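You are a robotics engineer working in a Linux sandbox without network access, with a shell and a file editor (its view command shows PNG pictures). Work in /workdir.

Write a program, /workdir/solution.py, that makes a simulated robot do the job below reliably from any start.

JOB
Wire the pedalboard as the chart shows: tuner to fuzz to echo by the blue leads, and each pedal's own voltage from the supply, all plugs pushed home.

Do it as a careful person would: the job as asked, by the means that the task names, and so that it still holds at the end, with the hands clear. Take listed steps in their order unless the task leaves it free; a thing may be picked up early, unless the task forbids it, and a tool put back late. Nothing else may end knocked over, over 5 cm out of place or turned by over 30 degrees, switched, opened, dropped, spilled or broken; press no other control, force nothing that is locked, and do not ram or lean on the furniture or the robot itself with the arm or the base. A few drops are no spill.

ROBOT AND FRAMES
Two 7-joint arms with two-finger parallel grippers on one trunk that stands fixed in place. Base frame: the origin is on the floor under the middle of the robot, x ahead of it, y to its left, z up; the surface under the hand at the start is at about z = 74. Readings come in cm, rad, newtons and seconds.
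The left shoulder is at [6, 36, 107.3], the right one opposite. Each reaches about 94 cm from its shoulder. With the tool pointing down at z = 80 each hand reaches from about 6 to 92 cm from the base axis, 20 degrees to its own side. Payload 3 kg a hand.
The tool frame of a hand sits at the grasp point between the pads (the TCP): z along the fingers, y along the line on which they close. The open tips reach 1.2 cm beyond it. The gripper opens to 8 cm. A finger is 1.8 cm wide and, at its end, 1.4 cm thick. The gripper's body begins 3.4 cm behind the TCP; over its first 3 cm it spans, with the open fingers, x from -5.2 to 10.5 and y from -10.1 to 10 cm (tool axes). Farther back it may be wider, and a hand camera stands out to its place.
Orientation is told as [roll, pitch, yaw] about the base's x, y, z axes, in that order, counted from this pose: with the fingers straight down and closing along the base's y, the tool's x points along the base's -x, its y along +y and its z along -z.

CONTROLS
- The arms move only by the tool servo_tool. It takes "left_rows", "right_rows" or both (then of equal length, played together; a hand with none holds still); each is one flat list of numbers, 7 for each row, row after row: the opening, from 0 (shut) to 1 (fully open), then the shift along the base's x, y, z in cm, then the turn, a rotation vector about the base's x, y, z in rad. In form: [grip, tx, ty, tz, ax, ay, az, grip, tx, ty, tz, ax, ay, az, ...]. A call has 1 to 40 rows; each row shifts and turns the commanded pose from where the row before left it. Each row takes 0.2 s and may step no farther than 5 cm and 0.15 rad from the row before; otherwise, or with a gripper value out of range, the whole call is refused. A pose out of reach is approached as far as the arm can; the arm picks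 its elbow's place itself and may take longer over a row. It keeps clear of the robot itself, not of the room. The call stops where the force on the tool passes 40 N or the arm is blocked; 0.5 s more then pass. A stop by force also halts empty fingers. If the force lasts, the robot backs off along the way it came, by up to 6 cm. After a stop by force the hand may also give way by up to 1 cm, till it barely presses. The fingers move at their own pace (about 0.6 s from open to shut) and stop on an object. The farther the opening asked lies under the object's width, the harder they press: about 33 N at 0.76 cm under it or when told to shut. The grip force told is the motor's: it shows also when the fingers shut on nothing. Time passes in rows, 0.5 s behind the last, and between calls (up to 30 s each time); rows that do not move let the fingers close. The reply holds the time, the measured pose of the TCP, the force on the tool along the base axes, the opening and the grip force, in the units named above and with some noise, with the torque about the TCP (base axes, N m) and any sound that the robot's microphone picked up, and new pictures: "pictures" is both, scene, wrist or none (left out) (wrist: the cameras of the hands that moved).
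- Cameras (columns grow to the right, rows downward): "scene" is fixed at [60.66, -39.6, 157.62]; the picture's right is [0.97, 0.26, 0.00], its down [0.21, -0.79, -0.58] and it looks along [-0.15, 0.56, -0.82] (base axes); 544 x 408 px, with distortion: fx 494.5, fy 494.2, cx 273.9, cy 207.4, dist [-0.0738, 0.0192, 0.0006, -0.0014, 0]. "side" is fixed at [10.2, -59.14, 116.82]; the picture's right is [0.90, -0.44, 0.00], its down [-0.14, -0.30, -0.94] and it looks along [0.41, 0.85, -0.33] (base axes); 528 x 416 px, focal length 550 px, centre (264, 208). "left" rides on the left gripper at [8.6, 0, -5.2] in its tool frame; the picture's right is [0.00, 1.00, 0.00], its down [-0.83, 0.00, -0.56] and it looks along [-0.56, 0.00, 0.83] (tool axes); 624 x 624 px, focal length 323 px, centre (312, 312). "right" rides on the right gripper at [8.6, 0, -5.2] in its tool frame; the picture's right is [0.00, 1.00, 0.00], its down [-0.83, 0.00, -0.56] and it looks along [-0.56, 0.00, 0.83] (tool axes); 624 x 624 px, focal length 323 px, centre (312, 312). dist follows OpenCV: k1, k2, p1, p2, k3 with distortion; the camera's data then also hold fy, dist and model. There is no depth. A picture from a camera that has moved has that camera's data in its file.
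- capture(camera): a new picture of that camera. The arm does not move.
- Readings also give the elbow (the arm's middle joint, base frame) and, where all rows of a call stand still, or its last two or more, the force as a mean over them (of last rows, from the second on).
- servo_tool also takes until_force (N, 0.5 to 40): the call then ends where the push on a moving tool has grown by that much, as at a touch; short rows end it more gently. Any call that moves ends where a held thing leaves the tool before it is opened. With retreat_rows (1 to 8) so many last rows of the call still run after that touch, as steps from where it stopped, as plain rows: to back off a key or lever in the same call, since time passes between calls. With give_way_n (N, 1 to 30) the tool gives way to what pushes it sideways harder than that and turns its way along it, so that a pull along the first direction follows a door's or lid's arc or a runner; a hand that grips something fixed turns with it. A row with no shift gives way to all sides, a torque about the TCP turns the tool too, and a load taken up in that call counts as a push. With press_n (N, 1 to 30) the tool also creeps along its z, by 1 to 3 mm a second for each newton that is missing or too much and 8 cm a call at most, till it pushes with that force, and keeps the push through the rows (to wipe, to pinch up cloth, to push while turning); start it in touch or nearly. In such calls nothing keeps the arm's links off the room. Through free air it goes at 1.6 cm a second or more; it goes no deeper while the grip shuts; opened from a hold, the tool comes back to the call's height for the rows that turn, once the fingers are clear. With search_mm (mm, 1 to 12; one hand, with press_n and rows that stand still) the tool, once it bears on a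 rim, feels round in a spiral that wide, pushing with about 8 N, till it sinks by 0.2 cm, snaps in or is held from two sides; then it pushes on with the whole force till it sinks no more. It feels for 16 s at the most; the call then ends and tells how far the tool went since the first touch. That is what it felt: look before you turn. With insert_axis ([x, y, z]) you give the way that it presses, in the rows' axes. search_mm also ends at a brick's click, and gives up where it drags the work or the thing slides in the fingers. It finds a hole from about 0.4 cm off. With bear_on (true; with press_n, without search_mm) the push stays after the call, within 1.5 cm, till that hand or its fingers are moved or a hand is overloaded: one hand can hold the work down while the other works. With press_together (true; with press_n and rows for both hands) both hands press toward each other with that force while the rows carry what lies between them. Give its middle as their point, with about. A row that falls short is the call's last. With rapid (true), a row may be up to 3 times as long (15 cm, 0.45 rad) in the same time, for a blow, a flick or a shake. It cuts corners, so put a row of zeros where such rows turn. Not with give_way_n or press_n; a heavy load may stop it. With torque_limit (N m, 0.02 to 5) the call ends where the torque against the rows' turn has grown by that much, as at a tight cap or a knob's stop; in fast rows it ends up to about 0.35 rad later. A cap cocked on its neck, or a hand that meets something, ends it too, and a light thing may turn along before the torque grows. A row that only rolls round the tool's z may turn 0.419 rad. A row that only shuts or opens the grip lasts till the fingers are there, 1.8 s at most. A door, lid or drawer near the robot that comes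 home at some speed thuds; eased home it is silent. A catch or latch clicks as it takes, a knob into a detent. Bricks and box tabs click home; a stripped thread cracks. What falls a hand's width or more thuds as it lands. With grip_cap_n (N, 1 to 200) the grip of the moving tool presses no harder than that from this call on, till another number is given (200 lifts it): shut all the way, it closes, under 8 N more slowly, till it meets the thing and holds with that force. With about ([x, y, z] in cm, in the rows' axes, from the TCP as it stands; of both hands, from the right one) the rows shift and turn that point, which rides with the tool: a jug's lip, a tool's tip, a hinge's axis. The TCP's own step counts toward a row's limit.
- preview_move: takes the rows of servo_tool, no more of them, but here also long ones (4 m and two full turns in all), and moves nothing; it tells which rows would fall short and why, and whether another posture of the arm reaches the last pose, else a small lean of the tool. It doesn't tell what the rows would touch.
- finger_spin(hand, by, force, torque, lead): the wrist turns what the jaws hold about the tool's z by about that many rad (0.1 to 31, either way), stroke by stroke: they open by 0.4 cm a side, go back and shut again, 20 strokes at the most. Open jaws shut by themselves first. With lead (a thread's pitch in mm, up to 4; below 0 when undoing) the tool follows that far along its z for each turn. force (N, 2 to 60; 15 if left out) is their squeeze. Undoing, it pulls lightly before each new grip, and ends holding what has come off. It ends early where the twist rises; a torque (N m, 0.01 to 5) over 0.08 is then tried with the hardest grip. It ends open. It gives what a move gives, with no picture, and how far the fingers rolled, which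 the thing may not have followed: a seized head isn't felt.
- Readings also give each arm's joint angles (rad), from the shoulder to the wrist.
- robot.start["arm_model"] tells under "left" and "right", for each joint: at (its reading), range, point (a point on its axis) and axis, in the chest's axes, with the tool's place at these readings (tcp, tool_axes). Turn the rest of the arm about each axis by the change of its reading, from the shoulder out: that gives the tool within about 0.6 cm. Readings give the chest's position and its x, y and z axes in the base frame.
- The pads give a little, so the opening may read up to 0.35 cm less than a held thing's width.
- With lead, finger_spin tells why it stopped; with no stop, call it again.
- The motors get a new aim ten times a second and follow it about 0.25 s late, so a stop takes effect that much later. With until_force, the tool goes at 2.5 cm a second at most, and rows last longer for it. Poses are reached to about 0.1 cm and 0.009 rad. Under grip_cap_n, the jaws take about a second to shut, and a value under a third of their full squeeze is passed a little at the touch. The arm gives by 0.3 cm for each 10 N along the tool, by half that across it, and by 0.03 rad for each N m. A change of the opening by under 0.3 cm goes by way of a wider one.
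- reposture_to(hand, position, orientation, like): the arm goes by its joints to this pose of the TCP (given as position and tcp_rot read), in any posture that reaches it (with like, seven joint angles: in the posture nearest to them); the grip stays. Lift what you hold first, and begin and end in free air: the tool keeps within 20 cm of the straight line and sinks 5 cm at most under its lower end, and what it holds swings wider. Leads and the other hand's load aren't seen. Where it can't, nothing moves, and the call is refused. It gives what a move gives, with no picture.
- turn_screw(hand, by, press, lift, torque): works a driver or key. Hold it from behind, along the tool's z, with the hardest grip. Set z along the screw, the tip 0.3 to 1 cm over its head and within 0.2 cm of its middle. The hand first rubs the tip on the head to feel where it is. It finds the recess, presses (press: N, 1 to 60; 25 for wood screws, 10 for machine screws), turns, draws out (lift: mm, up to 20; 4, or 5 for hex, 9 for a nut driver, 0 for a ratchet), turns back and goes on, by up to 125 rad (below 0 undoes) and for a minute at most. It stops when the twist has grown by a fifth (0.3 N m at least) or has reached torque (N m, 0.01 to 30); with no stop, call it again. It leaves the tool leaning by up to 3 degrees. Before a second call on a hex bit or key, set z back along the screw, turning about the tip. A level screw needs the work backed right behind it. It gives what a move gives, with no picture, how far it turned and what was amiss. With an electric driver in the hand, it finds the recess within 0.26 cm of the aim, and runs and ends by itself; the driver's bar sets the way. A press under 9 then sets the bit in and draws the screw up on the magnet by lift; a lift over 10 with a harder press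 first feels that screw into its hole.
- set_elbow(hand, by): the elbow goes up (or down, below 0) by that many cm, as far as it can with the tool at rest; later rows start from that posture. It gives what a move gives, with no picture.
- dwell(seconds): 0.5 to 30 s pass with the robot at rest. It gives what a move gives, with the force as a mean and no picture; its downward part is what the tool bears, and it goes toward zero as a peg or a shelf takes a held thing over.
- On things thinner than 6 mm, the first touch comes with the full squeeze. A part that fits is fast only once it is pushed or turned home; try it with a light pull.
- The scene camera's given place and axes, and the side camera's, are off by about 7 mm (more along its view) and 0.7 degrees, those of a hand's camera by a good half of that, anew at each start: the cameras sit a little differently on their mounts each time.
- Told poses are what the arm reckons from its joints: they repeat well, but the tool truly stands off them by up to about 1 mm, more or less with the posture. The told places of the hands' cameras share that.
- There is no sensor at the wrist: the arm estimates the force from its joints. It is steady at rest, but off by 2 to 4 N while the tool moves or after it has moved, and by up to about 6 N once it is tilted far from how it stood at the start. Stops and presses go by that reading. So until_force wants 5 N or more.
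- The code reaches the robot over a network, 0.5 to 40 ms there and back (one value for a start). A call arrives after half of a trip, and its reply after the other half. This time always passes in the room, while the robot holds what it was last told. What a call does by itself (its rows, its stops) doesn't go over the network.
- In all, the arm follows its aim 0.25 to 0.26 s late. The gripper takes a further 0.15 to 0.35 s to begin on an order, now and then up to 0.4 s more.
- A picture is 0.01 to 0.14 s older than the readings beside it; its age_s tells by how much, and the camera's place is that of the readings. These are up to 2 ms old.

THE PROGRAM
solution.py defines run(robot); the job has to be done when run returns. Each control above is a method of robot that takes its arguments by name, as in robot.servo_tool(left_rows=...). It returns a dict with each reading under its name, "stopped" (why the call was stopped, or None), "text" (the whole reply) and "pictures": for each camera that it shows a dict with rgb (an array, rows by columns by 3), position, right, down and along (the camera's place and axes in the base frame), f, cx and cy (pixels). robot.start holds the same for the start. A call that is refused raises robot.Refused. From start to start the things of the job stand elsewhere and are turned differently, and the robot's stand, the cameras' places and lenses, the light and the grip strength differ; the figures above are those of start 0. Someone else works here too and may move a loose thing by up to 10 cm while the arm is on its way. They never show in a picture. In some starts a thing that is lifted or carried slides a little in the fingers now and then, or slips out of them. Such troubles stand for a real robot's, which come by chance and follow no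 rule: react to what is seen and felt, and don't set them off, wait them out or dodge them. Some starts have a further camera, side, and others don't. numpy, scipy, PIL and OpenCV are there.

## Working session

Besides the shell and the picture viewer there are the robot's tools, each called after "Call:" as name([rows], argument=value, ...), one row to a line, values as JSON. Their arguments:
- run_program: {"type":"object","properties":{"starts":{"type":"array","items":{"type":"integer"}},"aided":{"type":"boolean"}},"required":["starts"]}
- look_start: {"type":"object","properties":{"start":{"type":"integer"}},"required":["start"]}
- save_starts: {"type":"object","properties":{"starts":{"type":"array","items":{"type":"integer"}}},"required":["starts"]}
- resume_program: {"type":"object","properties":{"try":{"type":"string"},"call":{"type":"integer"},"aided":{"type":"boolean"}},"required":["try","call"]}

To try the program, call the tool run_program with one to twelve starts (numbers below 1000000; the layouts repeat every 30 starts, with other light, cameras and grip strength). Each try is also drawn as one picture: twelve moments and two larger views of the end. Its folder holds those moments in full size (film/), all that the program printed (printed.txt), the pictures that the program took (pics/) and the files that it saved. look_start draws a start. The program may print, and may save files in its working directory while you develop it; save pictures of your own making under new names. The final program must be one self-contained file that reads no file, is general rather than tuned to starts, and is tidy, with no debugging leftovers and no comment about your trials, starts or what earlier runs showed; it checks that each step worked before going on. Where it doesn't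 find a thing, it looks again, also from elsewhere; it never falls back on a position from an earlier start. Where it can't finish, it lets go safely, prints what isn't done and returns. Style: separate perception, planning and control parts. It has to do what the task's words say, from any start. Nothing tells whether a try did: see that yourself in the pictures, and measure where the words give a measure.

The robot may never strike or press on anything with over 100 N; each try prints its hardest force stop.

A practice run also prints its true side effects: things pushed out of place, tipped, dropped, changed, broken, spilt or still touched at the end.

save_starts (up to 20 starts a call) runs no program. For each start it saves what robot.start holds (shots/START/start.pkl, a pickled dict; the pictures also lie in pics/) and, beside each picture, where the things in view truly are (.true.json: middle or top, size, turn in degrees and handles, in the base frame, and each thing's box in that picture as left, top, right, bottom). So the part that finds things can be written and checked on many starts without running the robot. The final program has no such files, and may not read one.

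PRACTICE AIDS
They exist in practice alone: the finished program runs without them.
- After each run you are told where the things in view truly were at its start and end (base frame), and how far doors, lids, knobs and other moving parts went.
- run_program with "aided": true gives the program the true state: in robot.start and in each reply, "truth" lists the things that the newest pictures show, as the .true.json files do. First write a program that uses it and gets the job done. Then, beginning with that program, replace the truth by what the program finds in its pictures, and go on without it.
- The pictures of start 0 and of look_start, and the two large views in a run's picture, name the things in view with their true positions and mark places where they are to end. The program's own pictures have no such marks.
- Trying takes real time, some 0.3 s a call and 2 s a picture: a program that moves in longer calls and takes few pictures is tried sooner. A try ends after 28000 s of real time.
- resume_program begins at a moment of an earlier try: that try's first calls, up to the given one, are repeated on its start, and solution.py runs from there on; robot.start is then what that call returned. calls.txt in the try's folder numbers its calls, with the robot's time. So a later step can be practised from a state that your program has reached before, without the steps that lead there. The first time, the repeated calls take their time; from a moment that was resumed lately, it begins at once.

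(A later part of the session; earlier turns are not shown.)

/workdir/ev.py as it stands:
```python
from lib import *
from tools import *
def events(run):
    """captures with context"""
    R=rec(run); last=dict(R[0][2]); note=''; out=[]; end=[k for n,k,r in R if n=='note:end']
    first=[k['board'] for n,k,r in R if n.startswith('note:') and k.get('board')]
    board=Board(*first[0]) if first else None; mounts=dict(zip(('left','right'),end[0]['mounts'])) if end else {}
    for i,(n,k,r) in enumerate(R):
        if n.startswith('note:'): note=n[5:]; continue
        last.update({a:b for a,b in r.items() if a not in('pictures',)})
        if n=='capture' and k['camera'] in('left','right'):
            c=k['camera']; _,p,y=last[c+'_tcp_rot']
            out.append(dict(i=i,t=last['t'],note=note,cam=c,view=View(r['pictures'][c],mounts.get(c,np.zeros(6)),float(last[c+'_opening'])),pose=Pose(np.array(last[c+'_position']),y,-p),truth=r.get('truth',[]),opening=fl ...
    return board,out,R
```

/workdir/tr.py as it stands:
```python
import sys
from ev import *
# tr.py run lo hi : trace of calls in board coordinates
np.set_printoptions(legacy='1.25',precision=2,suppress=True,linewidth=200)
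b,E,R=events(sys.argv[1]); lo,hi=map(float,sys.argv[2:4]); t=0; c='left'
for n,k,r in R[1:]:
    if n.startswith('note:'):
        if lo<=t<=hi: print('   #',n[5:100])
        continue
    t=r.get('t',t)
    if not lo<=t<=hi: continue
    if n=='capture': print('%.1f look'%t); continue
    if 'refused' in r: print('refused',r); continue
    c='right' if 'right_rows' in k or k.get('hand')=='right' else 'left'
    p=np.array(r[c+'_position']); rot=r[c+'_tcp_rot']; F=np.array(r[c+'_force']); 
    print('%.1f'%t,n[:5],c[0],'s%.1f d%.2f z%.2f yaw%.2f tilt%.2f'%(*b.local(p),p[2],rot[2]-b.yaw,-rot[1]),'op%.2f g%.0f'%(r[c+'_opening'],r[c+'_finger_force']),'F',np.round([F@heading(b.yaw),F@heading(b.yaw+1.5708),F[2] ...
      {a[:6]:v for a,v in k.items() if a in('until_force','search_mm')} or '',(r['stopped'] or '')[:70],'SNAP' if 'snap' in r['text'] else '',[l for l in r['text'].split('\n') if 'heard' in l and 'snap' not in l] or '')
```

View /workdir/tmp/a.png

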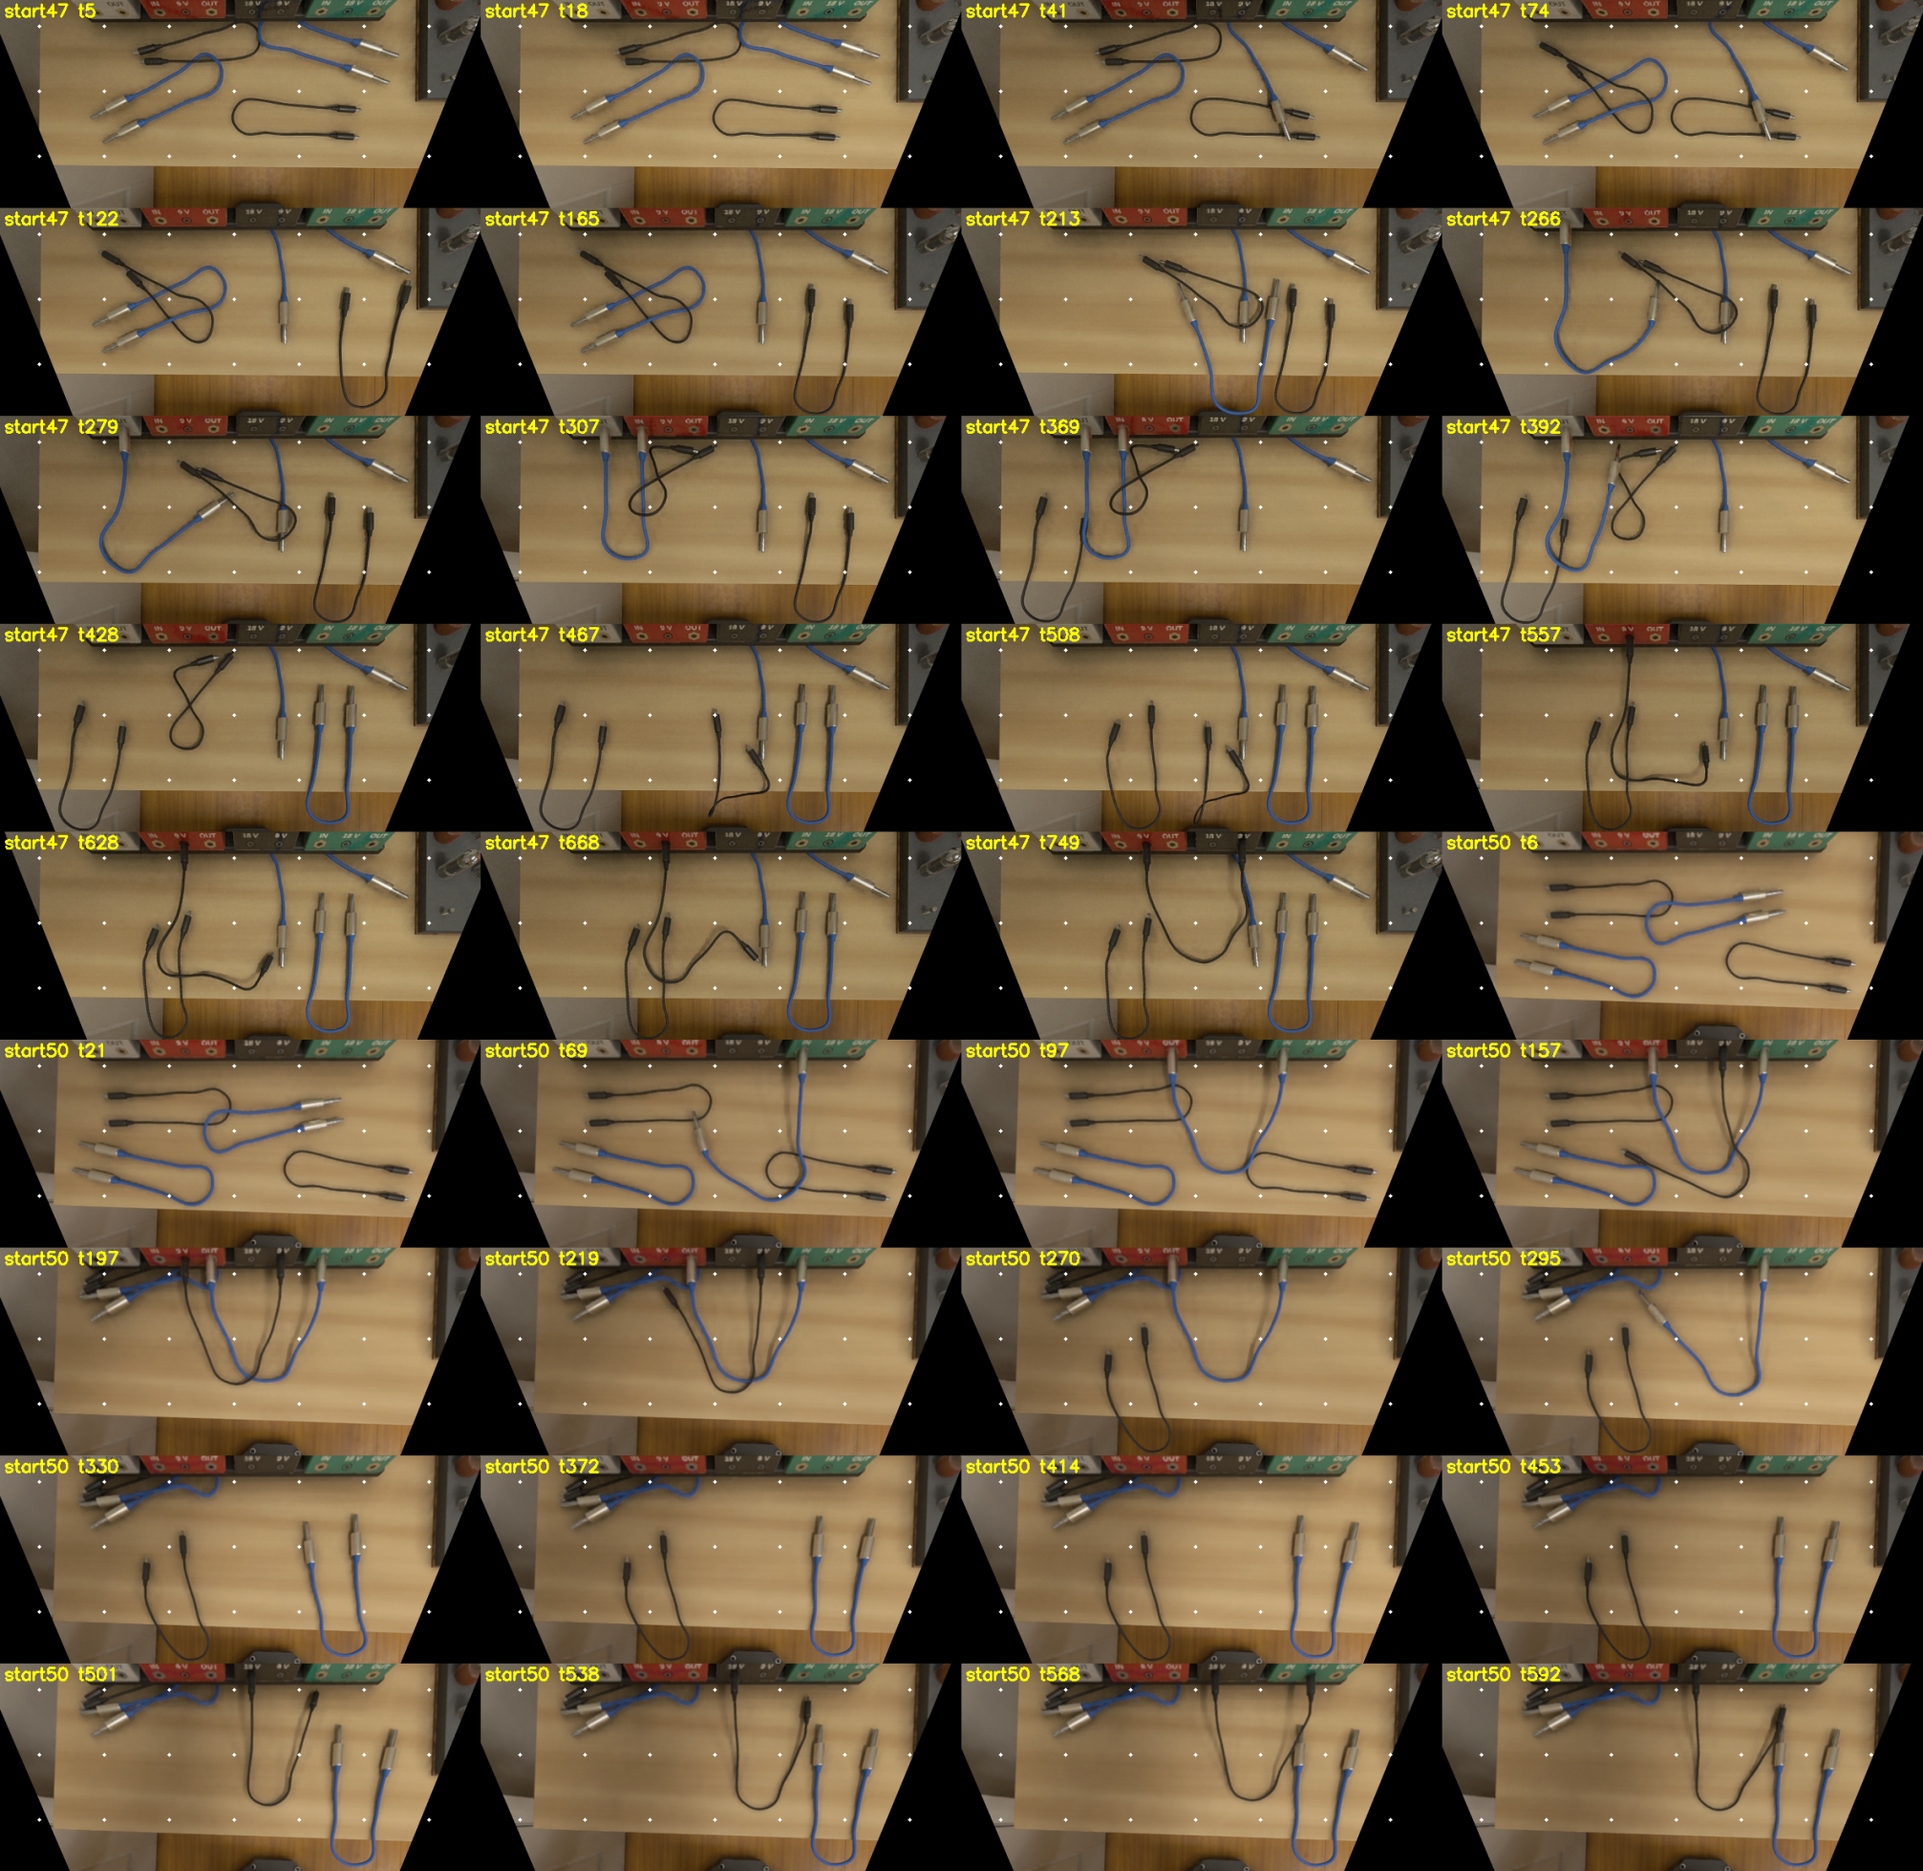

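```bash
cd /workdir && python tr.py 033_start50 157 182 | cut -c1-150; python rp.py 033_start50:157,161,270 033_start47:18,41,122 | cut -c1-200; python v.py 033_start50:157-183 033_start50:270-275 scale=0.8 cols=3
```

```text
159.1 repos l s0.1 d12.01 z100.88 yaw0.00 tilt-0.14 op7.99 g0 F [1 1 2]    
162.3 servo l s10.9 d15.43 z86.98 yaw1.81 tilt0.00 op4.20 g0 F [1 0 0]    
162.3 look
163.7 servo l s6.3 d14.24 z80.03 yaw1.82 tilt-0.00 op4.20 g0 F [0 0 2]    
167.2 servo l s6.4 d14.21 z75.33 yaw1.83 tilt-0.00 op4.20 g0 F [1 0 3] {'until_': 8.0}   
168.9 servo l s6.4 d14.22 z75.35 yaw1.83 tilt-0.00 op0.97 g34 F [1 1 2]    
174.2 servo l s6.4 d14.23 z87.07 yaw1.83 tilt-0.00 op0.97 g34 F [ 0  2 -1] {'until_': 8.0}   
177.5 servo l s6.7 d12.50 z87.05 yaw0.00 tilt-0.00 op0.97 g33 F [-1  2  1]    
178.8 servo l s6.8 d12.52 z80.32 yaw-0.00 tilt-0.00 op0.97 g34 F [0 1 2]    
178.8 look
181.3 servo l s6.8 d3.28 z78.63 yaw-0.00 tilt0.06 op0.97 g34 F [-1  1  2]    
033_start50 157 ['echo in', 'fuzz out', 'supply 9 V']
   blue s20.6 d12.7 y1.33 q0.95 ['y1.33 t0.00 o2.7 c0.0', 'y1.50 t0.00 o3.0 c0.1', 'y1.15 t0.00 o3.0 c0.1']
   blue s21.7 d16.9 y1.35 q0.91 ['y1.18 t0.00 o3.0 c0.2', 'y1.35 t0.00 o2.7 c0.2', 'y1.53 t0.00 o3.0 c0.2']
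   black s18.1 d4.6 y1.60 q0.92 []
   black s17.9 d8.8 y1.62 q0.92 ['y0.74 t0.14 o4.4 c2.3', 'y0.74 t0.14 o4.4 c2.4']
   black s6.7 d13.9 y1.11 q0.81 ['y1.81 t0.00 o4.2 c1.9', 'y1.81 t0.00 o4.2 c1.9', 'y1.63 t0.00 o3.6 c2.0']
033_start50 161 ['echo in', 'fuzz out', 'supply 9 V']
   black s6.8 d14.0 y1.13 q0.84 ['y1.83 t0.00 o4.2 c1.7', 'y1.83 t0.00 o4.2 c1.9', 'y1.65 t0.00 o3.6 c2.0']
   black s2.2 d22.8 y1.43 q0.56 ['y1.78 t0.00 o3.1 c0.4', 'y1.60 t0.00 o2.7 c0.5', 'y1.95 t0.00 o3.6 c0.5']
   black s2.2 d22.8 y-1.64 q0.49 ['y-1.82 t0.00 o2.7 c0.2', 'y-1.47 t0.00 o2.7 c0.2', 'y-1.82 t0.00 o2.7 c0.3']
033_start50 270 ['echo in', 'fuzz out', 'fuzz 9 V']
   blue s18.9 d5.2 y2.10 q0.83 []
   black s13.5 d13.8 y-0.02 q0.92 ['y-0.20 t0.00 o2.7 c0.2', 'y0.15 t0.00 o2.7 c0.3', 'y-0.02 t0.00 o2.4 c0.4']
   black s7.8 d9.7 y0.08 q0.90 []
   black s21.4 d1.5 y1.67 q0.73 []
033_start47 18 []
   blue s19.0 d12.6 y2.04 q0.90 ['y2.04 t0.00 o2.7 c0.0', 'y2.21 t0.00 o3.0 c0.0', 'y1.86 t0.00 o3.0 c0.0']
   blue s-20.5 d7.6 y-1.91 q0.88 []
   blue s17.1 d16.4 y2.03 q0.87 ['y2.03 t0.00 o2.7 c0.1', 'y1.85 t0.00 o3.0 c0.1', 'y2.20 t0.00 o3.0 c0.2']
   blue s-21.9 d3.6 y-1.88 q0.82 []
   black s-17.1 d16.9 y-1.65 q0.89 ['y-1.47 t0.00 o2.7 c1.2', 'y-1.82 t0.00 o2.7 c1.2', 'y-1.99 t0.00 o3.1 c1.2']
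   black s-17.3 d12.7 y-1.61 q0.86 ['y-1.44 t0.00 o2.7 c0.5', 'y-1.78 t0.00 o2.7 c0.5', 'y-1.26 t0.00 o3.1 c0.6']
   black s12.4 d5.5 y1.60 q0.81 []
   black s13.2 d3.7 y1.84 q0.78 []
   black s30.9 d12.2 y0.20 q0.72 []
033_start47 41 []
   blue s19.0 d12.6 y2.04 q0.90 ['y2.04 t0.00 o2.7 c0.0', 'y1.87 t0.00 o3.0 c0.0', 'y2.22 t0.00 o3.0 c0.0']
   blue s17.2 d16.5 y2.04 q0.87 ['y2.04 t0.00 o2.7 c0.2', 'y1.86 t0.00 o3.0 c0.2', 'y2.21 t0.00 o3.0 c0.3']
   blue s-23.2 d4.9 y-2.08 q0.86 []
   black s12.5 d5.5 y1.58 q0.83 []
   black s-17.1 d16.9 y-1.66 q0.80 ['y-1.66 t0.00 o1.7 c1.7', 'y-1.66 t0.00 o1.7 c1.8', 'y-1.84 t0.00 o2.0 c2.0']
   black s13.5 d3.8 y1.82 q0.79 []
   black s-16.1 d13.4 y-1.82 q0.74 ['y-1.82 t0.00 o2.4 c0.9', 'y-1.65 t0.00 o2.0 c0.9', 'y-1.65 t0.00 o2.7 c0.9']
   black s31.0 d10.9 y0.21 q0.70 ['y1.08 t0.26 o5.1 c3.5']
033_start47 122 []
   blue s18.6 d12.5 y2.01 q0.89 ['y2.01 t0.00 o2.7 c0.0', 'y2.19 t0.00 o3.0 c0.0', 'y1.84 t0.00 o3.0 c0.0']
   blue s17.2 d16.6 y2.01 q0.88 ['y2.01 t0.00 o2.7 c0.1', 'y2.18 t0.00 o3.0 c0.1', 'y1.83 t0.00 o3.0 c0.1']
   blue s-23.8 d4.3 y-2.01 q0.84 []
   blue s-7.8 d13.1 y3.14 q0.84 ['y2.79 t0.00 o3.4 c0.4', 'y2.61 t0.00 o4.0 c0.5', 'y-2.80 t0.00 o3.4 c0.5']
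   black s-26.1 d9.2 y-0.28 q0.85 []
   black s19.2 d3.4 y0.99 q0.85 ['y0.12 t0.26 o5.1 c2.2', 'y0.12 t0.26 o5.1 c2.4']
   black s-17.1 d10.2 y-0.15 q0.84 ['y-0.33 t0.00 o2.7 c0.7', 'y-0.50 t0.00 o3.1 c0.9', 'y-0.33 t0.00 o2.7 c0.9']
   black s30.6 d11.3 y0.19 q0.72 ['y1.07 t0.26 o5.1 c3.2', 'y1.07 t0.26 o5.1 c3.2']
   black s15.2 d6.3 y1.23 q0.72 ['y0.36 t0.00 o5.1 c2.3', 'y0.36 t0.00 o5.1 c2.5', 'y0.53 t0.26 o4.2 c3.3']
```

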